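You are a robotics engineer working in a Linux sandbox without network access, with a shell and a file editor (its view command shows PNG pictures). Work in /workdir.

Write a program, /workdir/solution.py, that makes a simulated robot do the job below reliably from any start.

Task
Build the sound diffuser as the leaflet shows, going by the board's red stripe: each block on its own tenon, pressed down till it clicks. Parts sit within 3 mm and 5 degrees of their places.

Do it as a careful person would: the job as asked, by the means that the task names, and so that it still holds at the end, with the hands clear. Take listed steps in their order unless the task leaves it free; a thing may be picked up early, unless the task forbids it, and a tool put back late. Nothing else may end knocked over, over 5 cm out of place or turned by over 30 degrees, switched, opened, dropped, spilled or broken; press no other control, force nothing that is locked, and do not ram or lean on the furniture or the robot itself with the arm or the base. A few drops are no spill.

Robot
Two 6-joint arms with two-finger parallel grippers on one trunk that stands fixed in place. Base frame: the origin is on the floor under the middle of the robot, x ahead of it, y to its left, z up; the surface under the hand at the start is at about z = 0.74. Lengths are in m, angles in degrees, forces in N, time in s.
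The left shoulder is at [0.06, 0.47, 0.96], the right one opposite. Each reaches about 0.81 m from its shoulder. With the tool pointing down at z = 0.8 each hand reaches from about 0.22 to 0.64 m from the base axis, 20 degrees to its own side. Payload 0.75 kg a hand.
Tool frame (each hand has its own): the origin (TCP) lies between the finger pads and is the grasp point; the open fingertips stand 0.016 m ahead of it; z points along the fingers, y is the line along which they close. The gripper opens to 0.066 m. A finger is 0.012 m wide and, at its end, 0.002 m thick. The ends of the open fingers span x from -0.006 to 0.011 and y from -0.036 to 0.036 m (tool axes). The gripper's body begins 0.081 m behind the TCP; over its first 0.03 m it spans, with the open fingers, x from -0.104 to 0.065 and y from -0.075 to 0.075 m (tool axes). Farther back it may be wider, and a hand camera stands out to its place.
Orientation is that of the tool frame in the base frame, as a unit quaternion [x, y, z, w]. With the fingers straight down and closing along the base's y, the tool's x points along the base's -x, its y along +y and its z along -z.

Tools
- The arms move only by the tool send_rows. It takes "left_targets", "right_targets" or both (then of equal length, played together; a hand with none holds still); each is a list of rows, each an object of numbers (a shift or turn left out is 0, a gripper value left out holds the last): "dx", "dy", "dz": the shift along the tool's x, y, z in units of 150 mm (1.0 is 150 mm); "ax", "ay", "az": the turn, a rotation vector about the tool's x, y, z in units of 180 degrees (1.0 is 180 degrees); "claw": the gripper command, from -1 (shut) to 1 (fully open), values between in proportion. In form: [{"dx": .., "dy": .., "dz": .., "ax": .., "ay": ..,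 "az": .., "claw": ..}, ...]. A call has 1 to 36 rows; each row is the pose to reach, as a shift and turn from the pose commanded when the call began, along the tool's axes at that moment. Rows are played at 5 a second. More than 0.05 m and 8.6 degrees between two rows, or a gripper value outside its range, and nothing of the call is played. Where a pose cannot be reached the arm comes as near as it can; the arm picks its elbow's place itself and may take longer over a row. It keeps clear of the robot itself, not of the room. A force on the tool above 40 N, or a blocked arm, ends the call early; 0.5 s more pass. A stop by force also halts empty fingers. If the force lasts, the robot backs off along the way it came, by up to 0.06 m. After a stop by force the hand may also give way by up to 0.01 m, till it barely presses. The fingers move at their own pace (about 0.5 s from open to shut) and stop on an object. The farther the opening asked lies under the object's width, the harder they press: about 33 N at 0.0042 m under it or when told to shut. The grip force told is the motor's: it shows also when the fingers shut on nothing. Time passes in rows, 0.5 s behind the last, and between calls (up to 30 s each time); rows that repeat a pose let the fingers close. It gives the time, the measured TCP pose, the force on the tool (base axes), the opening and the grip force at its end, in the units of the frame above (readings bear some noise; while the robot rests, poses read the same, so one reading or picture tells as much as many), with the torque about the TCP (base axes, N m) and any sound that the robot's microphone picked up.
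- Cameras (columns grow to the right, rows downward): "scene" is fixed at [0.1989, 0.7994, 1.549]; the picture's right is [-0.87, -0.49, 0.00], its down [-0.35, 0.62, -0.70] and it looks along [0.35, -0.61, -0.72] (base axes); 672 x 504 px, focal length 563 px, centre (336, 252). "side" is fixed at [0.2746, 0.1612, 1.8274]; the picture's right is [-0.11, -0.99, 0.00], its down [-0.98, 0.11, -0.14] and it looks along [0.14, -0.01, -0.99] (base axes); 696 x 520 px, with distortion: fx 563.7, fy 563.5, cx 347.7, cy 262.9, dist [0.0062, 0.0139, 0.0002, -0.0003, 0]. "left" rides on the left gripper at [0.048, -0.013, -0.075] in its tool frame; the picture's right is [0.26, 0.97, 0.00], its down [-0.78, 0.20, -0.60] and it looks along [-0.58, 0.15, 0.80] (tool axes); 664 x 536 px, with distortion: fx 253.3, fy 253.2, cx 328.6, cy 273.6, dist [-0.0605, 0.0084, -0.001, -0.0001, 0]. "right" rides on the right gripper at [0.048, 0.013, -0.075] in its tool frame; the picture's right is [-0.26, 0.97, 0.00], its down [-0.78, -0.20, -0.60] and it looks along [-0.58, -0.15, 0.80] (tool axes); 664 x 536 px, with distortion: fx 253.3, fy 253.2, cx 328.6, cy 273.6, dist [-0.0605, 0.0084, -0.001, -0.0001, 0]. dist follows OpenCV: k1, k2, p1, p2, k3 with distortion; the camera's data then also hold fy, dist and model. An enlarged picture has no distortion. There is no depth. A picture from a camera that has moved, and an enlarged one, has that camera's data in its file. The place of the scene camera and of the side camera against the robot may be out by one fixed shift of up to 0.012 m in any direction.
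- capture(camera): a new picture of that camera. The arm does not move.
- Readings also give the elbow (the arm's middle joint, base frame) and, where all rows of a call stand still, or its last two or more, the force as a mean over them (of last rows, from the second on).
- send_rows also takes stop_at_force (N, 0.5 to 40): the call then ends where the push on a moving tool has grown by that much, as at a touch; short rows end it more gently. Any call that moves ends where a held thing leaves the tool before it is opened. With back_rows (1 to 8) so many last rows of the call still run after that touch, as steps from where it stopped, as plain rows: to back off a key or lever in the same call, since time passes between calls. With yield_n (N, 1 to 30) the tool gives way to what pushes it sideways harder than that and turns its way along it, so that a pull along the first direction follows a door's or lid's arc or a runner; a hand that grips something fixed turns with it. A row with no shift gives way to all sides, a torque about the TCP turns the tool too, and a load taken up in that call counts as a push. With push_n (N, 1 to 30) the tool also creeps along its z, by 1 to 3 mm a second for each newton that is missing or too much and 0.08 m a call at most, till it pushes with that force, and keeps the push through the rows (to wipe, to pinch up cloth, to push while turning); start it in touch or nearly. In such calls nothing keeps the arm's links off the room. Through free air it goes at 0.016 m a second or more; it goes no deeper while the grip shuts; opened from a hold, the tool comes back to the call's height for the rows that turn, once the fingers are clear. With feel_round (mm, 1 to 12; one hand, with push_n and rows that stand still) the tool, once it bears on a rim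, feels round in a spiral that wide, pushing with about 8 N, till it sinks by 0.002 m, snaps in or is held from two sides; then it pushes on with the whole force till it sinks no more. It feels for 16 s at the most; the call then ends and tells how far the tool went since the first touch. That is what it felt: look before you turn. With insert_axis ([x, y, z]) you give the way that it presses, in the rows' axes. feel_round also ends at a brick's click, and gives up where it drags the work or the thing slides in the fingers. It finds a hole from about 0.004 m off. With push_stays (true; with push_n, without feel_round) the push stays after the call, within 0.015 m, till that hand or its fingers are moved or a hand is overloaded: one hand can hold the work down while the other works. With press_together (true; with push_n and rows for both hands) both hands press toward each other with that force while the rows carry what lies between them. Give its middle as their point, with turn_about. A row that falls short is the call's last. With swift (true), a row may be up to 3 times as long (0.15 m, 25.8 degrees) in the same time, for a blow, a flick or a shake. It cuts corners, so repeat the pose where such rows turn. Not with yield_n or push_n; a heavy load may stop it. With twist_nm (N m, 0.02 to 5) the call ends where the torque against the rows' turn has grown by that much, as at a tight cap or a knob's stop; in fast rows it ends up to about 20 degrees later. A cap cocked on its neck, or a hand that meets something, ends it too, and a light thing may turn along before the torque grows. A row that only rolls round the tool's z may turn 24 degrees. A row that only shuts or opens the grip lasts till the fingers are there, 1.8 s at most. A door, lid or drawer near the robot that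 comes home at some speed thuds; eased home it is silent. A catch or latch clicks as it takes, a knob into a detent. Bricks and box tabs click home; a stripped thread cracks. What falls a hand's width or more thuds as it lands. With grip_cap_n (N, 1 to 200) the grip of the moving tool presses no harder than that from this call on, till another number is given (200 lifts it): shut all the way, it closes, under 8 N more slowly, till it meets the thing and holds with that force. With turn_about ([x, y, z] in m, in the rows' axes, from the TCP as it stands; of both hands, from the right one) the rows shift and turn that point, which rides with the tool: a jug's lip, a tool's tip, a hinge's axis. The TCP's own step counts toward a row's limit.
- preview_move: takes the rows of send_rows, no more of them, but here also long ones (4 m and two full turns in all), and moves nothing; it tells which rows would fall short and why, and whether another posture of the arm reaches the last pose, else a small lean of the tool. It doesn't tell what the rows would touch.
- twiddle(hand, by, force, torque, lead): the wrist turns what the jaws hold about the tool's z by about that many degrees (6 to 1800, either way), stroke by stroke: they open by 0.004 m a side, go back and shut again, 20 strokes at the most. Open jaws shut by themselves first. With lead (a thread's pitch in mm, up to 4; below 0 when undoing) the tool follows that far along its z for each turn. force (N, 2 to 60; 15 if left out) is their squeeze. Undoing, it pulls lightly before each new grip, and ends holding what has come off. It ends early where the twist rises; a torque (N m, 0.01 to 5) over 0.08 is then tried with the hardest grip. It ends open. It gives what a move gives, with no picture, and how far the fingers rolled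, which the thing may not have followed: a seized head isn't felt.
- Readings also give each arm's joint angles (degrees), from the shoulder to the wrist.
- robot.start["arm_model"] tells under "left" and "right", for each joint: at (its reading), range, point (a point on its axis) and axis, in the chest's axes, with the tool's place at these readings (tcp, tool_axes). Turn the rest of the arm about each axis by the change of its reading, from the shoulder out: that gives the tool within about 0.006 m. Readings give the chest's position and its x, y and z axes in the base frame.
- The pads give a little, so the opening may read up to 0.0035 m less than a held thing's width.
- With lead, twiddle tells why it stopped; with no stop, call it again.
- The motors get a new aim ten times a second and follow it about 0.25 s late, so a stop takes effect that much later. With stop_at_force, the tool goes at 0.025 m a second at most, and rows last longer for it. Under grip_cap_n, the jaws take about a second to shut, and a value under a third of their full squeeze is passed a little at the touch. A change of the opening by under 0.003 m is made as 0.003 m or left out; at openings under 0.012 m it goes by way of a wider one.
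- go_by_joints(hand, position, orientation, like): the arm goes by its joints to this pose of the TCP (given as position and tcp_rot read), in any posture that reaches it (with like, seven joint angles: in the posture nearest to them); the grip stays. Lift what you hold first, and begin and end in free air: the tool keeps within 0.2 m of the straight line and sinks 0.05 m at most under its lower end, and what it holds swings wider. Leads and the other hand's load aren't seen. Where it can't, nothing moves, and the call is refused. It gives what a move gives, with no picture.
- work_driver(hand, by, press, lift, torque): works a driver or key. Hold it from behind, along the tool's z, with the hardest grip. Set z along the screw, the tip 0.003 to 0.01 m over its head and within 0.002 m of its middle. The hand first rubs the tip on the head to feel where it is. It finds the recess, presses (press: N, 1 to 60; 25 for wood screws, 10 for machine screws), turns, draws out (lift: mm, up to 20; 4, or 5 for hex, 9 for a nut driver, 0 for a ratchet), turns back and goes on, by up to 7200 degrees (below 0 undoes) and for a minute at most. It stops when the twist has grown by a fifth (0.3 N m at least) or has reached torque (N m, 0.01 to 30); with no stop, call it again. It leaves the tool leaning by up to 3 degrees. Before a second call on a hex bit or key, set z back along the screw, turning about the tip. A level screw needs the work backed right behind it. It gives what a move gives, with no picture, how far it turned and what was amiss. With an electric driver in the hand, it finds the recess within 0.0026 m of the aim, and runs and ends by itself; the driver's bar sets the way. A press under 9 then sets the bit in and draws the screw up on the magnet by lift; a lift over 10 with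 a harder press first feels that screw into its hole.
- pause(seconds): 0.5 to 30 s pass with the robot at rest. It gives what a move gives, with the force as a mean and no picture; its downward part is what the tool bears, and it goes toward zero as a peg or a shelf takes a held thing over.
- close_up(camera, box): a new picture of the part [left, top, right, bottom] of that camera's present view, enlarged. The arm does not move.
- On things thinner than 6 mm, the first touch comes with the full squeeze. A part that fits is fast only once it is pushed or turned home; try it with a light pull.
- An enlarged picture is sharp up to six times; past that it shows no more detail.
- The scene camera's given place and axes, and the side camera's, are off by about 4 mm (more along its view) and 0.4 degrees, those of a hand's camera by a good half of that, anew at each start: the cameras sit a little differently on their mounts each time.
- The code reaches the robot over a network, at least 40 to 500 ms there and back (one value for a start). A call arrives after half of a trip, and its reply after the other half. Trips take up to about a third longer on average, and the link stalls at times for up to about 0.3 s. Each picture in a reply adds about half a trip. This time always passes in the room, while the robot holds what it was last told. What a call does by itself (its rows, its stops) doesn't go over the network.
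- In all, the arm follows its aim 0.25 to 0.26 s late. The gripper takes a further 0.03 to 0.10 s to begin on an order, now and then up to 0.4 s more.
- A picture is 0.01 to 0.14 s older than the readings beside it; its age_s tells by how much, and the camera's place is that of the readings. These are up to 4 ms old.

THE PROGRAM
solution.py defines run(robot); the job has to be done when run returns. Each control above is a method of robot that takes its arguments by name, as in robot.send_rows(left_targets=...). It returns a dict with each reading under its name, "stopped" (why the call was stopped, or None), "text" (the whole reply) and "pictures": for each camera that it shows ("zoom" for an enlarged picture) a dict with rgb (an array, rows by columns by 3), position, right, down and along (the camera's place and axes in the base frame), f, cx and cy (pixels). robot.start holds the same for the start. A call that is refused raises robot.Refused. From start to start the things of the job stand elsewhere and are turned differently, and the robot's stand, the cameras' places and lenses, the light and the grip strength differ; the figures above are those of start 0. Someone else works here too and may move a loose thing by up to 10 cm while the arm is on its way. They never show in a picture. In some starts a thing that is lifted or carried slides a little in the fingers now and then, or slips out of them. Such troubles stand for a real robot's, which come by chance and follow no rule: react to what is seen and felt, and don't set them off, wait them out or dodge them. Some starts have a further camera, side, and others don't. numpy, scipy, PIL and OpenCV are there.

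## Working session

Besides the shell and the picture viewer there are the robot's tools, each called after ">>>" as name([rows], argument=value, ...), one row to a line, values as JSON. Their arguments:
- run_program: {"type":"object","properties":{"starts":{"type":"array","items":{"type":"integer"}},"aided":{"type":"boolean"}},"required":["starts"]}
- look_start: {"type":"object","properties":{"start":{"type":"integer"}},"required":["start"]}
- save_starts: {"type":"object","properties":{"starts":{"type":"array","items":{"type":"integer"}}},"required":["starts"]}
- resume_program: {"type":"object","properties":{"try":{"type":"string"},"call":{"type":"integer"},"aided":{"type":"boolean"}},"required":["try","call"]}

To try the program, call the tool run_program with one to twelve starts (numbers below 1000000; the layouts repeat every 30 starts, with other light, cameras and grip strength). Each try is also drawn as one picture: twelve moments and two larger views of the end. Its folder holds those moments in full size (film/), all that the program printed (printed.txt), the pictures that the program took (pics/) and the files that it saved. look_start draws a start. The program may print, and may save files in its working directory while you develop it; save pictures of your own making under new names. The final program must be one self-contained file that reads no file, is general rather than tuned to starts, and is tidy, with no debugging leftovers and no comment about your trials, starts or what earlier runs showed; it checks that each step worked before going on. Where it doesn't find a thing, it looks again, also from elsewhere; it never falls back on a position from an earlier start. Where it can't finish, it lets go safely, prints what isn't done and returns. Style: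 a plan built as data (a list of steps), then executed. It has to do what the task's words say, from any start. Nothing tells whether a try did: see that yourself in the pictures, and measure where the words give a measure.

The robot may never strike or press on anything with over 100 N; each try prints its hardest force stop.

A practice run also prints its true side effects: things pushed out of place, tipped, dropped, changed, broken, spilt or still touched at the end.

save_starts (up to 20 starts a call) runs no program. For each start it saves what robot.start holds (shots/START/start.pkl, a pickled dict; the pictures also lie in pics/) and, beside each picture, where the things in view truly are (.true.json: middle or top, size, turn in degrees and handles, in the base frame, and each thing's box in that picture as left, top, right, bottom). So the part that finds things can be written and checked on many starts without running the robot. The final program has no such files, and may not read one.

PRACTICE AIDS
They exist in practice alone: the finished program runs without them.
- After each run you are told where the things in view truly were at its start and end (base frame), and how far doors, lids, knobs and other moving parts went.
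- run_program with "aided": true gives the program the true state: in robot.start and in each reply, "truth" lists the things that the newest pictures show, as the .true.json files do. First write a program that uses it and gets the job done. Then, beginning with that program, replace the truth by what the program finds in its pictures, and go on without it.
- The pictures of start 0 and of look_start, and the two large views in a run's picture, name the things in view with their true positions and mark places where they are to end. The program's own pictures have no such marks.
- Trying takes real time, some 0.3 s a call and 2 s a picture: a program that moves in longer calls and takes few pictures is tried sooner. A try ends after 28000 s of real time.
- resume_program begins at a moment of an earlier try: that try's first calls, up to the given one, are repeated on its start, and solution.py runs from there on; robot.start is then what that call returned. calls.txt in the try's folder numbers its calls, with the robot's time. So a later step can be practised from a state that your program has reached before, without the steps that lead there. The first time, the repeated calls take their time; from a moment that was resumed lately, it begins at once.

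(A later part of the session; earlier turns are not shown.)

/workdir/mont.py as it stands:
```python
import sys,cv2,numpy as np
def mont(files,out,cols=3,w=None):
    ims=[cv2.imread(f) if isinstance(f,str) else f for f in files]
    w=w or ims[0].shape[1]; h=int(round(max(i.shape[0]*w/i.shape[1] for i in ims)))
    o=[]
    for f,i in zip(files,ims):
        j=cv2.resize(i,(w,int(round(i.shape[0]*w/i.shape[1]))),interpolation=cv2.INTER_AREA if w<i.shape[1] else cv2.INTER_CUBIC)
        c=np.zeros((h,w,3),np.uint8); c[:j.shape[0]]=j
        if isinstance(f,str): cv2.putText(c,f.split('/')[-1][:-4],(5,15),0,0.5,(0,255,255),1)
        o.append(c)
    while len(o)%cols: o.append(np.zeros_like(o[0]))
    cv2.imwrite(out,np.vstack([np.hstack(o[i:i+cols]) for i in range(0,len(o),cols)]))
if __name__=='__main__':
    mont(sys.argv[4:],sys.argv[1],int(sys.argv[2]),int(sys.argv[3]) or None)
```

```bash
cd /workdir && cat src/80_job.py dev.py devview.py
```

```text
# ---------------------------------------------------------------- the steps of the job

CALIBRATION_VIEWS = [(0.28, 0, 10), (0.24, 75, 0), (0.24, -75, 0), (0.2, 0, 25), (0.3, 135, 0), (0.3, -135, 0), (0.36, 100, 0), (0.36, -100, 0)]


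class Job(Bench):
    def views_of_table(self, least_lean=0.0):
        """Yields pictures from the scene camera, then from the hands at one lookout after another."""
        yield View(self.robot.capture(camera="scene")["pictures"]["scene"])
        for point in sorted(LOOKOUTS, key=lambda point: norm(point - (0.6, 0.2, TABLE))):
            view = self.look_at(self.arms["left" if point[1] > 0 else "right"], point, 0.33, 0, least_lean)
            if view:
                yield view

    def study_leaflet(self):
        for view in self.views_of_table(15 * DEG):
            self.pattern = read_leaflet(view)
            if self.pattern:
                return
        raise Trouble("the leaflet's view from above cannot be read")

    def find_board(self):
        """Finds the board whose tenons and stripe lie as the leaflet shows."""
        board = self.board or Board(None, self.pattern)
        for view in self.views_of_table():
            pose, score = search_board(view, board)
            if score > 0.42:
                board.pose, self.board = pose, board
                return
        raise Trouble("the board is nowhere to be seen")

    def calibrate_arms(self, *sides):
        """Learns where the arms truly are from their views of the board, and starts the map of the table anew."""
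        sights, misfit = [], np.inf
        self.ground, self.blocks = Ground(), []
        for arm in (self.arms[side] for side in sides):
            own = 0
            for distance, turn, lean in CALIBRATION_VIEWS:
                view = self.look_at(arm, self.board.pose[:3, 3], distance, turn * DEG, lean * DEG) if own < 4 else None
                if view and view.eye[2] - BOARD_TOP > 0.65 * norm(view.eye - self.board.pose[:3, 3]):
                    found = fit_board(view, self.board, search_board(view, self.board)[0], spread(10, 10, 4, 4), reach=5)
                    if found.support > 0.5:
                        own += 1
                        sights.append((arm, arm.q, view.pose, found))
                        self.board.pose, misfit = calibrate(sights, level(found.pose, BOARD_TOP))
            if own < 2 or misfit > 2.5:
                raise Trouble(f"the {arm.side} camera's views of the board do not agree")
        self.calibrated = [self.arms[side] for side in sides]

    def survey_round_board(self):
        x, y, _ = self.board.pose[:3, 3]
        for aside, ahead in ((0.13, x), (0.13, 0.31), (-0.13, 0.31), (-0.13, x - 0.05)):
            self.survey(np.array([ahead, y + aside, TABLE + 30 * MM]))

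    def survey_table(self):
        for point in LOOKOUTS:
            self.survey(point)

    def check_board(self):
        """Looks at the whole board, wherever it has got to."""
        arm = self.arms["left"]
        for turn in (0, 75 * DEG, -75 * DEG):
            view = self.look_at(arm, apply(self.board.pose, (0, 0, 0.03)), 0.3, turn)
            if view and self.follow_board(view, wide=True):
                return self.note_blocks(view, self.board.pose[:3, 3], 0.24)
            self.find_board()
        raise Trouble("the board cannot be made out")

    def draw_board(self):
        """Slides the board, by a tenon or a fitted block, into the left arm's easy reach."""
        arm, board = self.arms["left"], self.board
        for _ in range(3):
            self.check_board()
            shift = plan_drag(board, arm, self.relief(board))
            if norm(shift) < 15 * MM:
                return
            cell, hold, opening = self.plan_pull(arm, shift)
            self.travel(arm, self.above(arm, board.pose @ hold, 50 * MM))
            arm.grip(opening)
            for height in (25 * MM, 18 * MM):
                found = self.follow_board(self.look(arm))
                if not found:
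                    raise Trouble("the board is not where it was")
                arm.move(self.above(arm, found.pose @ hold, height, 5 * MM))
            arm.move(found.pose @ hold, stride=10 * MM, free=False)
            arm.grip(0)
            if abs(arm.width - 2 * board.part(cell).half[0]) > 4 * MM:
                raise Trouble("the fingers missed the board")
            gripped = inv(arm.pose) @ board.pose
            try:
                arm.move(frame(p=shift) @ found.pose @ hold, stride=12 * MM, free=False)
            finally:
                board.pose = level(arm.pose @ gripped, BOARD_TOP)
            arm.move(arm.pose, free=False)
            arm.grip(opening)
            arm.move(self.above(arm, arm.pose, 40 * MM))
        self.check_board()

    def plan_pull(self, arm, shift):
        """(cell, tool pose in the board's axes, opening) for pulling the board along the shift."""
        board, options = self.board, []
        for cell in board.pattern:
            part, relief = board.part(cell), self.relief(cell)
            anchor = board.spot(cell, 2 * part.half[2] - (7 if cell in board.filled else -0.5) * MM)
            ahead, aside = board.pose[:3, :3] @ anchor @ np.array([shift, np.cross(shift, (0, 0, 1))]).T / norm(shift)
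            for quarter, lean in itertools.product(QUARTERS, np.arange(0, 31, 10) * DEG):
                R = quarter[:3, :3] @ rot_y(np.pi - lean)
                M = board.pose @ frame(R, anchor - R @ PAD)
                effort = working_effort(arm, M) + working_effort(arm, frame(p=shift) @ M)
                if effort < np.inf:
                    opening, cost = elbow_room(relief, M, 2 * part.half[0])
                    options.append((effort + cost + 40 * abs(aside) - 20 * ahead, cell, inv(board.pose) @ M, opening))
        if not options or min(option[0] for option in options) == np.inf:
            raise Trouble("there is nothing on the board that the hand can pull it by")
        return min(options, key=lambda option: option[0])[1:]

    def pick(self, block, grasp):
        arm = grasp.arm
        planned = block.pose
        self.travel(arm, self.above(arm, planned @ inv(grasp.hold), 70 * MM))
        arm.grip(FULL_OPENING)
        view = self.look(arm)
        self.note_blocks(view, block.at, 0.15)
        for height in (28 * MM, None):
            seen = refit(view, block, self.boxes(block), self.ground)
            if block not in self.blocks or seen.merit < 0.3:
                self.blocks = [other for other in self.blocks if other is not block]
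                raise Trouble(f"the {block.kind} block is not where it was")
            block.pose = seen.pose
            goal = block.pose @ inv(grasp.hold)
            opening, _ = elbow_room(self.relief(block), goal, SIDE)
            if not opening or norm(gap(block.pose, planned)[3:]) > 15 * DEG or arm.links.effort(goal) == np.inf:
                raise Trouble(f"the grasp planned for the {block.kind} block no longer suits")
            if height:
                arm.move(self.above(arm, goal, height), stride=25 * MM)
                view = self.look(arm)
        arm.grip(opening)
        if norm(gap(goal, arm.pose)[:2]) > (opening - SIDE) / 4:
            arm.move(self.above(arm, goal, 25 * MM))
        arm.move(goal, stride=12 * MM)
        if arm.pose[2, 3] - goal[2, 3] > 2.5 * MM:
            arm.move(goal)
        if arm.pose[2, 3] - goal[2, 3] > 6 * MM:
            raise Trouble(f"the fingers did not get down round the {block.kind} block")
        hold = inv(arm.pose) @ block.pose
        arm.grip(0)
        if abs(arm.width - SIDE) > 3.5 * MM:
            arm.grip(opening)
            raise Trouble(f"the fingers did not close on the {block.kind} block's flanks")
        self.blocks.remove(block)
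        arm.held = block.placed(frame(grasp.hold[:3, :3], hold[:3, 3] * (1, 0, 1)))
        arm.held.merit = 1.0
        arm.move(self.above(arm, arm.pose, 40 * MM, 5 * MM), stride=15 * MM, free=False)

    def gauge(self, arm, view):
        """Measures how the block sits in the fingers, and returns its box in the base frame."""
        if arm.width < SIDE - 6 * MM:
            raise Trouble(f"the {arm.held.kind} block has slipped out of the fingers")
        view, held = view.between_fingers(arm.mount), arm.held
        doubt = np.array([3 * MM, 1 * MM, 3 * MM, 0.7 * DEG, 2 * DEG, 0.7 * DEG])
        best = None
        for x, z, turn in itertools.product((0, -4 * MM, 4 * MM), (0, 4 * MM, 8 * MM), (0, -7 * DEG, 7 * DEG)):
            found = fit(view, BLOCK_EDGES[held.kind], nudged(held.pose, np.array([x, 0, z, 0, turn, 0])), doubt, reach=6, faint=0.1)
            if best is None or found.support > best.support + 0.03:
                best = found
            if best.support > min(0.8, held.merit - 0.07):
                break
        if best.support < 0.35:
            raise Trouble(f"the {held.kind} block cannot be made out in the fingers")
        held.pose, held.merit = best.pose, best.support
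        return held.placed(arm.pose @ held.pose).box()

    def let_go(self, arm, opening, pose):
        arm.grip(opening)
        block, arm.held = arm.held.placed(pose), None
        return block

    def put_down(self, arm, pose):
        self.travel(arm, raised(pose @ inv(arm.held.pose), 20 * MM))
        self.gauge(arm, self.look(arm))
        goal = pose @ inv(arm.held.pose)
        opening, _ = elbow_room(self.relief(), goal, SIDE)
        if not opening or arm.links.effort(goal) == np.inf:
            raise Trouble(f"the {arm.held.kind} block has shifted in the fingers")
        arm.move(raised(goal, 10 * MM))
        arm.move(raised(goal, -3 * MM), stride=5 * MM, free=False)
        self.blocks.append(self.let_go(arm, opening, pose))
        arm.move(self.above(arm, goal, 30 * MM), stride=15 * MM)

    def peer_at_ends(self, block):
        """Looks at a lying block from the side, for the end that has the socket."""
        for sign, turn in itertools.product((1, -1), (0, 90 * DEG, -90 * DEG)):
            for arm in self.nearest_arms(block.at):
                axis = block.pose[:3, 2] * (1, 1, 0)
                point = block.at + 0.11 * sign * axis * np.sign(axis @ (arm.links.shoulder - block.at))
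                M = arm.outlook(point, 0.19, wrap(bearing(axis) + np.pi / 2 - arm.heading(point), np.pi) + turn)
                if M is not None and lean_of(M) < 30 * DEG and block in self.blocks and not block.ends_known:
                    self.travel(arm, self.above(arm, M, 0))
                    self.note_blocks(self.look(arm), block.at, 0.1)

    def fetch(self, cell):
        """Ends with a block for the cell held upright in the left hand."""
        arm, kind = self.arms["left"], self.board.pattern[cell]
        for _ in range(5):
            blocks = [block for block in self.blocks if block.kind == kind]
            options = []
            for block in (block for block in blocks if block.upright):
                relief = self.relief(block, cell)
                for grasp in grasps_on(block, arm, relief, FITTING_LEAN)[:6]:
                    cost = grasp.cost + plan_fitting(arm, grasp.hold, self.board, cell, relief)[0] + 2 * (block.at[0] - 0.6)
                    options.append((cost, block, grasp))
            cost, block, grasp = min(options, key=lambda option: option[0], default=(np.inf, None, None))
            if cost < 5 or not self.bring_nearer(blocks):
                if cost == np.inf:
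                    raise Trouble(f"no {kind} block can be taken up")
                return self.pick(block, grasp)
        raise Trouble(f"no {kind} block could be brought within reach")

    def bring_nearer(self, blocks):
        """Ferries, turns or stands up one of the blocks, if there is a way to."""
        for block in sorted(blocks, key=lambda block: block.at[0]):
            if not block.ends_known and abs(block.pose[2, 2]) < 0.7:
                self.peer_at_ends(block)
            move = plan_move(block, self.arms, self.relief(block)) if block in self.blocks else None
            if move:
                self.pick(block, move[0])
                self.put_down(move[0].arm, move[1])
                return True
        return False

    def sight_seat(self, arm, cell, quarter):
        """From one picture: the tool's pose with the block seated, and the nudge that its foot needs to get there."""
        view = self.look(arm)
        found = self.follow_board(view, [self.gauge(arm, view)])
        if not found:
            raise Trouble("the board is not where it was")
        seat = found.pose @ inv(self.board.pose) @ self.board.seat(cell).pose @ quarter
        foot = frame(p=(0, 0, -arm.held.height / 2))
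        return seat @ inv(arm.held.pose), gap(seat @ foot, arm.pose @ arm.held.pose @ foot)

    def line_up(self, arm, cell, quarter, height, play):
        """Brings the block's foot to this height straight over its seat; returns the tool's pose at the seat."""
        for _ in range(6):
            goal, miss = self.sight_seat(arm, cell, quarter)
            if norm(miss[:2]) < play and norm(miss[3:]) < 1.2 * DEG and -miss[2] < height + 5 * MM:
                return goal
            arm.move(raised(goal, height), stride=10 * MM)
            play += 0.15 * MM
        if norm(miss[:2]) > 2.5 * MM:
            raise Trouble("the block cannot be lined up with its tenon")
        return goal

    def sinks(self, arm, goal, height):
        """Lowers the block a little past an edge that it might land on, and tells whether it went by."""
        arm.move(raised(goal, height - 6 * MM), stride=4 * MM, free=False)
        return arm.pose[2, 3] - goal[2, 3] < height - 3.5 * MM

    def seat_block(self, cell):
        """Lowers the held block onto the cell's tenon and lets go."""
        arm = self.arms["left"]
        _, quarter, opening = plan_fitting(arm, arm.held.pose, self.board, cell, self.relief(cell))
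        if quarter is None or opening is None:
            raise Trouble("the cell is out of reach with this grasp")
        edges = sorted({headroom_over(self.board, cell), TENON_HEIGHT}, reverse=True)
        self.travel(arm, raised(self.board.seat(cell).pose @ quarter @ inv(arm.held.pose), edges[0] + 16 * MM))
        for _ in range(8):
            goal = self.line_up(arm, cell, quarter, edges[0] + 5 * MM, 1.0 * MM)
            if self.sinks(arm, goal, edges[0]):
                if len(edges) > 1:
                    edges.pop(0)
                    arm.move(raised(goal, edges[0] + 6 * MM), stride=10 * MM, free=False)
                    continue
                arm.move(raised(goal, -2 * MM), stride=4 * MM, free=False)
                _, miss = self.sight_seat(arm, cell, quarter)
                if -miss[2] < 4.5 * MM and norm(miss[:2]) < 2.5 * MM:
                    self.let_go(arm, min(opening, SIDE + 16 * MM), goal @ arm.held.pose)
                    self.board.filled.add(cell)
                    arm.move(raised(goal, 30 * MM), stride=12 * MM, free=False)
                    return
            arm.move(raised(goal, edges[0] + 6 * MM), stride=10 * MM, free=False)
        raise Trouble("the block does not go onto its tenon")

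    def press_home(self, cell):
        """Presses the seated block straight down with the shut fingertips till it clicks."""
        arm, block = self.arms["left"], self.board.seat(cell)
        top = apply(block.pose, (0, 0, block.height / 2 + MM))
        touch = tool_down(top, bearing(-arm.pose[:3, 0])) @ frame(p=-TIP)
        if arm.links.effort(raised(touch, 20 * MM)) == np.inf:
            raise Trouble("the cell is too far off to be pressed")
        if norm(gap(touch, arm.pose)[:2]) > 20 * MM:
            self.travel(arm, raised(touch, 25 * MM))
        arm.move(raised(touch, 12 * MM))
        arm.grip(0)
        if arm.width > 5 * MM:
            raise Trouble("the fingers closed on the block instead of over it")
        before = arm.clicks
        for depth in np.arange(8, 27, 3) * MM:
            arm.move(raised(touch, -depth), stride=6 * MM, free=False)
            if arm.clicks > before or arm.force[2] > 30:
                break
        arm.move(raised(touch, 30 * MM), stride=20 * MM, free=False)
        arm.grip(FULL_OPENING)

    def fit_block(self, cell):
        arm = self.arms["left"]
        if cell not in self.board.filled:
            if not arm.held:
                self.fetch(cell)
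            self.clicks_before = arm.clicks
            self.seat_block(cell)
        self.press_home(cell)
        if arm.clicks == self.clicks_before:
            raise Trouble("the block did not click")

    def recover(self):
        """Frees the hands after a trouble and looks at what has changed."""
        for arm in self.arms.values():
            if arm in self.parked:
                continue
            place = arm.pose[:3, 3]
            if arm.held and arm.width < SIDE - 6 * MM:
                arm.held = None
            if not arm.held and arm.opening < arm.width:
                arm.grip(min(arm.width + 12 * MM, FULL_OPENING))
            arm.move(self.above(arm, arm.pose, 30 * MM), stride=15 * MM, free=False)
            if arm.held:
                self.gauge(arm, self.look(arm))
                block = arm.held.placed(arm.pose @ arm.held.pose)
                move = plan_move(block, self.arms, self.relief(), [Grasp(arm, arm.held.pose, FULL_OPENING, 0)])
                if not move:
                    raise Trouble("there is no room to put the block down")
                self.put_down(arm, move[1])
            if self.calibrated:
                self.check_board()
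                self.take_stock(place)

    def rest(self):
        for arm in self.arms.values():
            self.park(arm)


# ---------------------------------------------------------------- the plan

PREPARATION = [
    ("read the leaflet", Job.study_leaflet),
    ("find the board", Job.find_board),
    ("calibrate the left arm", Job.calibrate_arms, "left"),
    ("look round the board", Job.survey_round_board),
    ("draw the board into reach", Job.draw_board),
    ("calibrate both arms", Job.calibrate_arms, "left", "right"),
    ("find the blocks", Job.survey_table),
]


def assembly(pattern):
    """One step for each block, lowest kind first, as the leaflet orders them."""
    cells = [cell for kind in HEIGHTS for cell in CELLS if pattern.get(cell) == kind]
    return [(f"fit the {pattern[c]} block in row {c[0] + 1}, column {c[1] + 1}", Job.fit_block, c) for c in cells]


def execute(job, plan, attempts=6):
    """Carries out the steps in order and returns those that are not done."""
    for index, (name, step, *arguments) in enumerate(plan):
        for attempt in range(attempts):
            try:
                if attempt:
                    job.recover()
                step(job, *arguments)
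                break
            except (Trouble, job.robot.Refused) as trouble:
                print(f"{name}: {trouble}")
        else:
            return plan[index:]
    return []


def run(robot):
    job = Job(robot)
    undone = execute(job, PREPARATION) or execute(job, assembly(job.pattern))
    undone += execute(job, [("take the hands clear", Job.rest)])
    print("Not done: " + "; ".join(step[0] for step in undone) if undone else "All blocks are fitted and have clicked.")


# ==== dev only
import pickle, time, functools, traceback, os
np.set_printoptions(precision=2, suppress=True, linewidth=220)
_LOG = open('log.txt', 'a'); _S = dict(depth=0, n=0, clock=0, truth=None, job=None, pic=0)
def log(*a): print(' ' * _S['depth'], *a, sep=' ', file=_LOG, flush=True)
_U = np.array([MM] * 3 + [DEG] * 3)
def _fmt(x):
    if isinstance(x, Arm): return x.side
    if isinstance(x, Block): return f"<{x.kind} {x.at.round(3).tolist()} tilt{tilt_of(x.pose)/DEG:.0f} m{x.merit:.2f} e{int(x.ends_known)}>"
    if isinstance(x, Grasp): return f"<G {x.arm.side} open{x.opening/MM:.0f} cost{x.cost:.1f}>"
    if isinstance(x, Fit): return f"<Fit {_fmt(x.pose)} sup{x.support:.2f} seen{x.seen:.0f}>"
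    if isinstance(x, View): return f"v{getattr(x,'n','')}"
    if isinstance(x, Box): return 'box'
    if isinstance(x, np.ndarray) and x.shape == (4, 4): return f"[{(x[:3,3]/MM).round(1).tolist()} y{yaw_of(x)/DEG:.1f} t{tilt_of(x)/DEG:.1f}]"
    if isinstance(x, np.ndarray) and x.shape == (6,): return str(x / _U)
    if isinstance(x, np.ndarray): return str(x.round(3).tolist())
    if isinstance(x, (tuple, list)): return '(' + ', '.join(map(_fmt, x)) + ')'
    if isinstance(x, float): return f"{x:.4g}"
    return str(x)
def _trace(owner, name, after=None, quiet=False):
    f = owner[name] if isinstance(owner, dict) else getattr(owner, name)
    @functools.wraps(f)
    def g(*a, **k):
        shown = [x for x in a if not isinstance(x, (Bench, Relief, dict, Board))]
        if not quiet: log(f"{name}{_fmt(shown)} #{_S['n']} t{_S['clock']:.0f}")
        _S['depth'] += 1; t = time.process_time()
        try: r = f(*a, **k)
        except Trouble as e:
            log('!!', name, e); raise
        finally: _S['depth'] -= 1
        t = time.process_time() - t
        if after or r is not None: log(f" {name} ->", after(r, *a) if after else _fmt(r), f"cpu{t:.1f}" if t > 1 and quiet else '')
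        return r
    if isinstance(owner, dict): owner[name] = g
    else: setattr(owner, name, g)
for _n in 'calibrate_arms check_board draw_board pick put_down peer_at_ends seat_block press_home fit_block recover take_stock survey_table study_leaflet find_board'.split():
    _trace(Job, _n)
for _n in 'plan_pull follow_board sight_seat'.split(): _trace(Job, _n, quiet=True)
_trace(Job, 'gauge', lambda r, j, a, v: _fmt(a.held.pose) + f" sup{_S.get('sup',0):.2f} fits{_S.pop('fits',0)}", True)
_trace(Job, 'note_blocks', lambda r, j, v, *a: _fmt(v) + ' ' + ' '.join(f"{k}{sum(b.kind==k for b in j.blocks)}" for k in HEIGHTS), True)
for _n in 'plan_drag plan_move'.split(): _trace(globals(), _n, quiet=True)
_trace(globals(), 'calibrate', lambda r, s, *a: _fmt(r) + ' ' + str(s[-1][0].offsets / DEG), True)
_aim = Slack.aim
def _a(self, q, way):
    r = _aim(self, q, way); _S['aim'] = (q, way, r); return r
Slack.aim = _a
_trace(globals(), 'find_blocks', lambda r, *a: _fmt(r), True)
_fit = fit
def fit(*a, **k):
    r = _fit(*a, **k)
    if k.get('reach') == 6: _S['sup'] = r.support if not _S.get('fits') else max(_S['sup'], r.support); _S['fits'] = _S.get('fits', 0) + 1
    return r
_move = Arm.move
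def _m(self, *goals, **k):
    q0 = self.q
    try:
        _move(self, *goals, **k)
        with open('moves.pkl', 'ab') as f: pickle.dump((self.side, q0, *_S['aim'], self.q, k.get('free', True), self.held and self.held.kind, self.force), f)
    finally: log(f"move {self.side[0]} {_fmt(goals[-1])} off{(gap(self.pose, goals[-1]) / _U).round(1).tolist()} F{self.force.round().tolist()} w{self.width/MM:.1f} #{_S['n']}")
Arm.move = _m
_look = Bench.look
def _l(self, arm):
    v = _look(self, arm); v.n = _S['n']
    with open('views.pkl', 'ab') as f:
        pickle.dump(dict(n=v.n, side=arm.side, q=arm.q, pose=arm.pose, mount=arm.mount, width=arm.width, pic={k: x for k, x in _S['picture'].items() if k != 'rgb'},
            held=arm.held and (arm.held.kind, arm.held.pose), board=self.board and (self.board.pose, set(self.board.filled)),
            blocks=[(b.kind, b.pose, b.ends_known, b.merit) for b in self.blocks], truth=_S['truth']), f)
    return v
Bench.look = _l
class _Robot:
    def __init__(s, robot): s._r = robot; s.start = robot.start; s.Refused = robot.Refused
    def __getattr__(s, name):
        def call(**k):
            _S['n'] += 1; r = getattr(s._r, name)(**k); _S['clock'] = r.get('clock', _S['clock'])
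            if name == 'capture': _S['truth'] = r.get('truth'); _S['picture'] = r['pictures'][k['camera']]
            if r.get('heard'): log('HEARD', r['heard'], f"#{_S['n']}")
            if r.get('stopped'): log('STOPPED', r['stopped'], f"#{_S['n']}")
            return r
        return call
for _p in (PREPARATION,):
    _p[:] = [(s[0], getattr(Job, s[1].__name__), *s[2:]) for s in _p]
_run = run
def run(robot):
    t = time.time()
    try: _run(_Robot(robot))
    except Exception: log(traceback.format_exc()); raise
    finally: log('END', _S['n'], 'calls', _S['clock'], 's; real', round(time.time() - t), 'cpu', round(time.process_time()))
exec(open('/workdir/offline.py').read())
import os
def views(run):
    d=glob.glob(f'/workdir/runs/{run}*')[0]; out={}
    with open(d+'/views.pkl','rb') as f:
        while True:
            try: r=pickle.load(f)
            except EOFError: break
            out[r['n']]=r
    files=sorted([f for f in glob.glob(d+'/pics/*.png') if f.endswith(('left.png','right.png')) and not os.path.basename(f).startswith('000')],key=lambda f:int(os.path.basename(f).split('_')[0]))
    for r,f in zip(out.values(),files): r['file']=f; assert r['side'] in f
    return out
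def view_of(r):
    pic=dict(r['pic']); pic['rgb']=cv2.imread(r['file'])[...,::-1].copy()
    v=View(pic,r['pose']@r['mount'],[apply(r['pose'],finger_corners(r['width'],s)) for s in(-1,1)]); return v
def world(r):
    return [Block(*b) for b in r['blocks']], r['board'] and Board(r['board'][0],PAT,r['board'][1])
def draw(r,k=2):
    v=view_of(r); im=canvas(v,k); bs,board=world(r)
    for b in bs: dots(im,v,BLOCK_EDGES[b.kind],b.pose,(),[o.box() for o in bs if o is not b],(0,255,0),k)
    if board: dots(im,v,board.edges(),board.pose,Board(np.eye(4),PAT,board.filled).parts(),(),(255,255,0),k)
    if r['held']: dots(im,v,BLOCK_EDGES[r['held'][0]],r['pose']@r['held'][1],(),(),(0,0,255),k)
    cv2.putText(im,f"{r['n']} {r['side']}",(10,30),0,1,(0,255,255),2)
    return im
if __name__=='__main__' and len(sys.argv)>2:
    V=views(sys.argv[1]); ns=[int(a) for a in sys.argv[2:]]
    mont([draw(V[n])[:800] for n in ns],'/workdir/view/m.png',min(len(ns),2 if len(ns)<=4 else 3),660 if len(ns)<=4 else 440)
```

```bash
cd /workdir && ls runs | tail -8; cat runs/017_start7/printed.txt; grep -n "press_home\|HEARD\|!!" runs/017_start7/log.txt | head -120
```

```text
014_start37
014_start44
015_start0
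016_start0
017_start0
017_start1
017_start2
017_start7
calibrate both arms: the right camera's views of the board do not agree
fit the teal block in row 1, column 3: the block did not click
fit the teal block in row 1, column 3: the block did not click
fit the teal block in row 2, column 5: the block did not click
fit the teal block in row 5, column 2: the block did not click
fit the orange block in row 1, column 1: the block did not click
fit the orange block in row 3, column 4: the block does not go onto its tenon
fit the orange block in row 3, column 4: stopped in row 4 (left hand): the held thing left the tool; the commanded pose is now the measured one
fit the orange block in row 4, column 2: the block did not click
fit the orange block in row 4, column 2: the block did not click
fit the orange block in row 5, column 5: the block does not go onto its tenon
fit the black block in row 2, column 2: the block does not go onto its tenon
fit the black block in row 3, column 5: the block did not click
fit the black block in row 4, column 3: the block cannot be lined up with its tenon
fit the black block in row 5, column 1: no black block can be taken up
fit the black block in row 5, column 1: no black block can be taken up
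fit the black block in row 5, column 1: no black block can be taken up
fit the black block in row 5, column 1: no black block can be taken up
fit the black block in row 5, column 1: no black block can be taken up
fit the black block in row 5, column 1: no black block can be taken up
Not done: fit the black block in row 5, column 1
69:  !! calibrate_arms the right camera's views of the board do not agree
198:  press_home((0, 4)) #156 t263
201:   HEARD snap #160
253:  press_home((1, 0)) #194 t299
256:   HEARD snap #198
321:  press_home((2, 1)) #241 t345
323:   HEARD snap #244
355:  press_home((3, 3)) #268 t374
357:   HEARD snap #271
393:  press_home((4, 2)) #297 t412
395:   HEARD snap #300
422:  press_home((0, 2)) #321 t439
431:  !! fit_block the block did not click
444:  press_home((0, 2)) #336 t457
453:  !! fit_block the block did not click
466:  press_home((0, 2)) #351 t477
469:   HEARD snap #355
509:  press_home((1, 4)) #383 t512
517:  !! fit_block the block did not click
530:  press_home((1, 4)) #397 t529
535:   HEARD snap #403
576:  press_home((2, 0)) #432 t567
578:   HEARD snap #435
635:  press_home((4, 1)) #482 t638
640:  !! fit_block the block did not click
653:  press_home((4, 1)) #493 t652
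656:   HEARD snap #497
688:  press_home((0, 0)) #521 t685
697:  !! fit_block the block did not click
710:  press_home((0, 0)) #536 t703
713:   HEARD snap #540
749:  press_home((1, 2)) #566 t739
751:   HEARD snap #569
833:   !! seat_block the block does not go onto its tenon
834:  !! fit_block the block does not go onto its tenon
866:   !! pick stopped in row 4 (left hand): the held thing left the tool; the commanded pose is now the measured one
867:  !! fit_block stopped in row 4 (left hand): the held thing left the tool; the commanded pose is now the measured one
909:  press_home((2, 3)) #674 t852
913:   HEARD snap #679
977:  press_home((3, 1)) #728 t923
983:  !! fit_block the block did not click
996:  press_home((3, 1)) #740 t939
1003:  !! fit_block the block did not click
1016:  press_home((3, 1)) #753 t954
1019:   HEARD snap #757
1113:   !! seat_block the block does not go onto its tenon
1114:  !! fit_block the block does not go onto its tenon
1171:  press_home((4, 4)) #855 t1054
1174:   HEARD snap #859
1206:  press_home((0, 3)) #883 t1086
1210:   HEARD snap #888
1415:   !! seat_block the block does not go onto its tenon
1416:  !! fit_block the block does not go onto its tenon
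1601:  press_home((1, 1)) #1113 t1267
1604:   HEARD snap #1117
1636:  press_home((2, 4)) #1141 t1301
1646:  !! fit_block the block did not click
1659:  press_home((2, 4)) #1157 t1321
1663:   HEARD snap #1162
1747:   !! seat_block the block cannot be lined up with its tenon
1748:  !! fit_block the block cannot be lined up with its tenon
1810:  press_home((3, 2)) #1262 t1432
1813:   HEARD snap #1266
1817:  !! fit_block no black block can be taken up
1830:  !! fit_block no black block can be taken up
1843:  !! fit_block no black block can be taken up
1856:  !! fit_block no black block can be taken up
1869:  !! fit_block no black block can be taken up
1882:  !! fit_block no black block can be taken up
```

```bash
cd /workdir && cat offline.py truth.py
```

```text
import sys,pickle,glob,time; sys.path.insert(0,'/workdir')
from lib import *
from mont import mont
np.set_printoptions(precision=2, suppress=True, linewidth=200)
PAT={(i,j):dict(C='cream',T='teal',O='orange',K='black')[c] for i,r in enumerate(['O.TKC','CKO.T','TC.OK','.OKC.','KTC.O']) for j,c in enumerate(r) if c!='.'}
KIND=dict(low='cream',short='teal',medium='orange',tall='black')
class Fake:
    def __init__(s,start): s.start=start
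def true_board(tr):
    t=[t for t in tr if 'board' in t['name']][0]; return frame(rot_z(t['yaw']*DEG),(*t['centre'][:2],BOARD_TOP))@frame(p=(0,.006,0))
def true_blocks(tr):
    return [Block(KIND[t['name'].split()[0]],frame(rot_z(t['yaw']*DEG)@(rot_y(np.pi/2) if t['tilt']>45 else np.eye(3)),t['centre'])) for t in tr if 'block' in t['name']]
def mkview(a,r):
    M=a.links.pose(r['q']+a.offsets); return View(r['pic'],M@a.mount,[apply(M,finger_corners(r['w'],s)) for s in(-1,1)])
def canvas(v,k=2):
    im=cv2.resize(v.rgb[...,::-1],None,fx=k,fy=k,interpolation=cv2.INTER_CUBIC); c=cv2.resize(v.clear,None,fx=k,fy=k); im[c<.5]=im[c<.5]//2+np.uint8([60,0,60]); return im
def dots(im,v,edges,pose,own=(),others=(),col=(0,255,0),k=2):
    _,P=edges_in_view(v,edges,pose,own,others)
    for u in (v.pixels(apply(pose,P))+.5)*k-.5: cv2.circle(im,(int(u[0]*16),int(u[1]*16)),10,col,-1,cv2.LINE_AA,4)
    return im
def calibrated(f,show=None,verbose=False):
    d=pickle.load(open(f,'rb')); A={s:Arm(Fake(d['start']),s) for s in('left','right')}; TB=true_board(d['truth']); board=Board(None,PAT)
    for s,a in A.items():
        sights=[]
        for r in d['rec']:
            if r['side']!=s or r['tag']!='board': continue
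            v=mkview(a,r); t=time.time(); g,sc=search_board(v,board); t1=time.time(); F=fit_board(v,board,g,spread(10,10,4,4),reach=5); t2=time.time()
            if verbose: print(s,'search %.2f'%sc,gap(g,TB)/spread(1,1,1,1),'fit %.2f %d'%(F.support,F.seen),gap(F.pose,TB)/spread(1,1,1,1),'%.2f %.2f'%(t1-t,t2-t1))
            if show is not None: show.append(dots(canvas(v),v,board.edges(),F.pose,Board(np.eye(4),PAT).parts())[:700])
            if F.support<.4: continue
            sights.append((r['q'],v.pose,F))
            P,m=calibrate(a,sights,level(F.pose,BOARD_TOP) if s=='left' else board.pose,[.05,.05,.2] if s=='left' else [.002,.002,.3*DEG])
            if s=='left': board.pose=P
        if verbose: print('  cal',a.offsets/DEG,gap(a.mount,a.mount_as_told)/spread(1,1,1,1),'misfit %.2f'%m,(gap(P,TB)/spread(1,1,1,1))[[0,1,5]])
    return d,A,board
import json,glob,pickle
import numpy as np
def things(s):
    out={}
    for f in glob.glob(f'shots/{s}/pics/*.true.json'):
        for t in json.load(open(f))['things']:
            out[(t['name'],tuple(t['centre']))]=t
    return list(out.values())
def start(s): return pickle.load(open(f'shots/{s}/start.pkl','rb'))
```

```bash
cd /workdir && sed -n 398,475p runs/017_start7/log.txt | cut -c1-230
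```

```text
 fit_block((0, 2)) #302 t418
  pick(<teal [0.507, 0.618, 0.767] tilt0 m0.96 e1>, <G left open51 cost0.8>) #302 t418
   move l [[509.5, 617.8, 862.4] y178.5 t179.9] off[-0.5, -1.2, -5.7, -0.7, 0.2, 0.2] F[-16.0, -5.0, -0.0] w66.0 #303
     find_blocks -> () 
    note_blocks -> v305 cream0 teal4 orange5 black5 
   move l [[509.5, 618.2, 820.2] y178.0 t179.8] off[0.6, -1.4, 0.6, -0.4, -0.1, -0.3] F[5.0, 2.0, 5.0] w66.0 #306
   move l [[509.4, 618.2, 792.0] y177.8 t179.7] off[-0.7, -1.5, 0.1, -0.2, 0.0, -0.1] F[3.0, 0.0, 6.0] w51.0 #309
   move l [[508.7, 616.9, 832.0] y177.7 t179.6] off[-0.2, -0.6, -3.1, -0.1, 0.2, 0.0] F[-3.0, -2.0, -9.0] w33.8 #311
  seat_block((0, 2)) #311 t428
   move l [[537.8, 368.1, 842.1] y-172.6 t179.5] off[0.2, 0.1, 1.3, 0.5, -0.2, -0.1] F[-17.0, 5.0, 1.0] w33.8 #312
   move l [[537.8, 368.1, 838.1] y-172.6 t179.5] off[0.4, -0.3, 1.2, 0.2, -0.0, 0.2] F[6.0, -2.0, 5.0] w33.8 #313
     gauge -> [[2.3, 0.4, 25.6] y179.9 t179.5] sup0.83 fits1 
     follow_board -> <Fit [[461.5, 357.3, 761.7] y-82.6 t0.1] sup0.79 seen1468> 
    sight_seat -> ([[537.3, 366.5, 811.3] y-172.8 t179.5], [ -0.73  -0.65 -28.33   0.29  -0.24  -0.34]) 
   move l [[537.3, 366.5, 827.3] y-172.8 t179.5] off[0.1, 0.9, 0.0, -0.1, 0.1, 0.4] F[5.0, -0.0, 5.0] w33.8 #315
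     gauge -> [[2.3, 0.3, 25.6] y179.9 t179.5] sup0.84 fits1 
     follow_board -> <Fit [[461.6, 357.3, 761.6] y-82.6 t0.0] sup0.78 seen1437> 
    sight_seat -> ([[537.4, 366.6, 811.1] y-172.8 t179.5], [  0.19  -0.4  -16.32   0.12  -0.1   -0.35]) 
   move l [[537.4, 366.6, 816.1] y-172.8 t179.5] off[0.3, 0.8, -0.0, 0.1, 0.1, 0.1] F[5.0, -0.0, 5.0] w33.8 #317
   move l [[537.4, 366.6, 809.1] y-172.8 t179.5] off[0.5, 0.3, 2.1, 0.1, 0.1, -0.0] F[2.0, -0.0, 8.0] w33.8 #318
     gauge -> [[2.3, 0.4, 25.5] y179.8 t179.5] sup0.86 fits1 
     follow_board -> <Fit [[461.6, 357.7, 761.5] y-82.6 t0.2] sup0.74 seen1373> 
    sight_seat -> ([[537.5, 366.9, 810.8] y-172.8 t179.4], [-0.48 -0.01 -0.54 -0.27  0.12 -0.04]) 
   move l [[537.4, 366.6, 841.1] y-172.8 t179.5] off[0.1, 0.4, -2.3, 0.1, 0.0, 0.0] F[-3.0, 1.0, -9.0] w50.8 #321
  press_home((0, 2)) #321 t439
   move l [[538.9, 367.7, 839.0] y-172.7 t180.0] off[0.5, 0.1, 0.1, 0.1, -0.2, -0.1] F[15.0, -4.0, -2.0] w50.8 #322
   move l [[538.9, 367.7, 819.0] y-172.7 t180.0] off[1.9, 0.3, 6.9, -0.2, -0.4, -0.2] F[4.0, -1.0, 13.0] w0.0 #324
   move l [[538.9, 367.7, 816.0] y-172.7 t180.0] off[2.0, 0.4, 9.8, -0.1, -0.4, -0.2] F[1.0, 1.0, 17.0] w0.0 #325
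   move l [[538.9, 367.7, 813.0] y-172.7 t180.0] off[2.2, 0.6, 12.6, -0.1, -0.7, -0.2] F[6.0, -0.0, 23.0] w0.0 #326
   move l [[538.9, 367.7, 810.0] y-172.7 t180.0] off[2.3, 0.8, 15.6, -0.1, -1.0, -0.3] F[-6.0, 2.0, 25.0] w0.0 #327
   move l [[538.9, 367.7, 807.0] y-172.7 t180.0] off[2.6, 1.0, 18.6, -0.1, -1.1, -0.3] F[-7.0, 4.0, 28.0] w0.0 #328
   move l [[538.9, 367.7, 804.0] y-172.7 t180.0] off[2.9, 1.1, 21.5, -0.2, -1.3, -0.3] F[0.0, 1.0, 33.0] w0.0 #329
   move l [[538.9, 367.7, 857.0] y-172.7 t180.0] off[-0.3, -1.3, -2.0, -0.3, -0.2, -0.2] F[-4.0, 0.0, -7.0] w0.0 #330
  !! fit_block the block did not click
 recover() #331 t452
  move l [[539.9, 366.0, 887.6] y-172.9 t179.6] off[-0.1, -0.0, -1.8, 0.0, 0.0, 0.0] F[-4.0, 1.0, -8.0] w66.0 #332
  check_board() #332 t454
   move l [[451.3, 373.9, 1009.5] y164.4 t180.0] off[0.0, -0.3, -1.2, -0.0, -0.4, -0.1] F[18.0, -3.0, 3.0] w66.0 #333
    follow_board -> <Fit [[461.7, 356.4, 761.7] y-82.6 t0.5] sup0.84 seen1977> 
     find_blocks -> () 
    note_blocks -> v334 cream0 teal3 orange5 black5 
  take_stock([0.54, 0.366, 0.858]) #334 t455
   move l [[528.7, 381.6, 987.5] y167.8 t180.0] off[-0.3, -0.9, 0.4, -0.3, -0.0, 0.1] F[-20.0, 4.0, -6.0] w66.0 #335
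     find_blocks -> () 
    note_blocks -> v336 cream0 teal3 orange5 black5 
 fit_block((0, 2)) #336 t457
  press_home((0, 2)) #336 t457
   move l [[539.0, 365.0, 839.0] y167.9 t180.0] off[-0.1, 1.4, 0.8, 0.1, -0.0, -0.1] F[3.0, 0.0, 5.0] w66.0 #337
   move l [[539.0, 365.0, 819.0] y167.9 t180.0] off[1.5, 0.1, 6.9, 0.1, -0.2, 0.0] F[1.0, 1.0, 14.0] w0.0 #339
   move l [[539.0, 365.0, 816.0] y167.9 t180.0] off[1.7, 0.3, 9.7, 0.1, -0.3, 0.0] F[5.0, -1.0, 20.0] w0.0 #340
   move l [[539.0, 365.0, 813.0] y167.9 t180.0] off[2.0, 0.4, 12.6, 0.1, -0.4, 0.0] F[4.0, 1.0, 22.0] w0.0 #341
   move l [[539.0, 365.0, 810.0] y167.9 t180.0] off[2.2, 0.5, 15.6, 0.1, -0.5, 0.0] F[-2.0, 3.0, 25.0] w0.0 #342
   move l [[539.0, 365.0, 807.0] y167.9 t180.0] off[2.7, 1.0, 18.6, 0.0, -0.7, 0.1] F[0.0, 1.0, 29.0] w0.0 #343
   move l [[539.0, 365.0, 804.0] y167.9 t180.0] off[2.8, 0.9, 21.5, 0.0, -0.8, 0.2] F[-3.0, 3.0, 32.0] w0.0 #344
   move l [[539.0, 365.0, 857.0] y167.9 t180.0] off[0.9, -0.2, -3.0, 0.1, 0.4, -0.2] F[-2.0, 1.0, -8.0] w0.0 #345
  !! fit_block the block did not click
 recover() #346 t472
  move l [[540.1, 364.7, 885.0] y167.6 t179.6] off[-0.2, -0.2, -3.4, 0.2, 0.7, -0.0] F[-3.0, 0.0, -8.0] w66.0 #347
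  check_board() #347 t473
   move l [[451.6, 372.6, 1009.5] y164.2 t180.0] off[-1.2, -0.4, -1.3, 0.1, -0.1, -0.0] F[17.0, -4.0, 2.0] w66.0 #348
    follow_board -> <Fit [[461.8, 356.3, 761.4] y-82.7 t0.5] sup0.82 seen1998> 
     find_blocks -> () 
    note_blocks -> v349 cream0 teal3 orange5 black5 
  take_stock([0.54, 0.365, 0.855]) #349 t475
   move l [[529.0, 380.4, 987.5] y167.7 t180.0] off[0.6, 0.2, 1.9, -0.2, 0.2, -0.0] F[-21.0, 4.0, -7.0] w66.0 #350
     find_blocks -> () 
    note_blocks -> v351 cream0 teal3 orange5 black5 
 fit_block((0, 2)) #351 t477
  press_home((0, 2)) #351 t477
   move l [[539.1, 364.9, 839.0] y167.7 t180.0] off[1.9, -1.5, 1.8, 0.0, -0.1, -0.1] F[6.0, -0.0, 6.0] w66.0 #352
   move l [[539.1, 364.9, 819.0] y167.7 t180.0] off[2.8, -0.2, 6.9, -0.3, -0.8, -0.0] F[-2.0, -0.0, 11.0] w0.0 #354
   HEARD snap #355
   move l [[539.1, 364.9, 816.0] y167.7 t180.0] off[1.8, 0.1, 8.8, 0.0, -0.8, -0.1] F[-2.0, 1.0, 15.0] w0.0 #355
   move l [[539.1, 364.9, 857.0] y167.7 t180.0] off[-0.9, 1.0, -5.9, 0.1, 0.4, -0.0] F[-2.0, -1.0, -9.0] w0.0 #356
 fit_block((1, 4)) #357 t485
  pick(<teal [0.54, 0.133, 0.768] tilt1 m0.80 e1>, <G left open51 cost1.3>) #357 t485
   move l [[540.2, 131.0, 863.1] y91.1 t170.0] off[1.6, 1.7, -1.7, 0.7, -0.3, -0.0] F[-25.0, 17.0, -2.0] w66.0 #358
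     find_blocks -> () 
```

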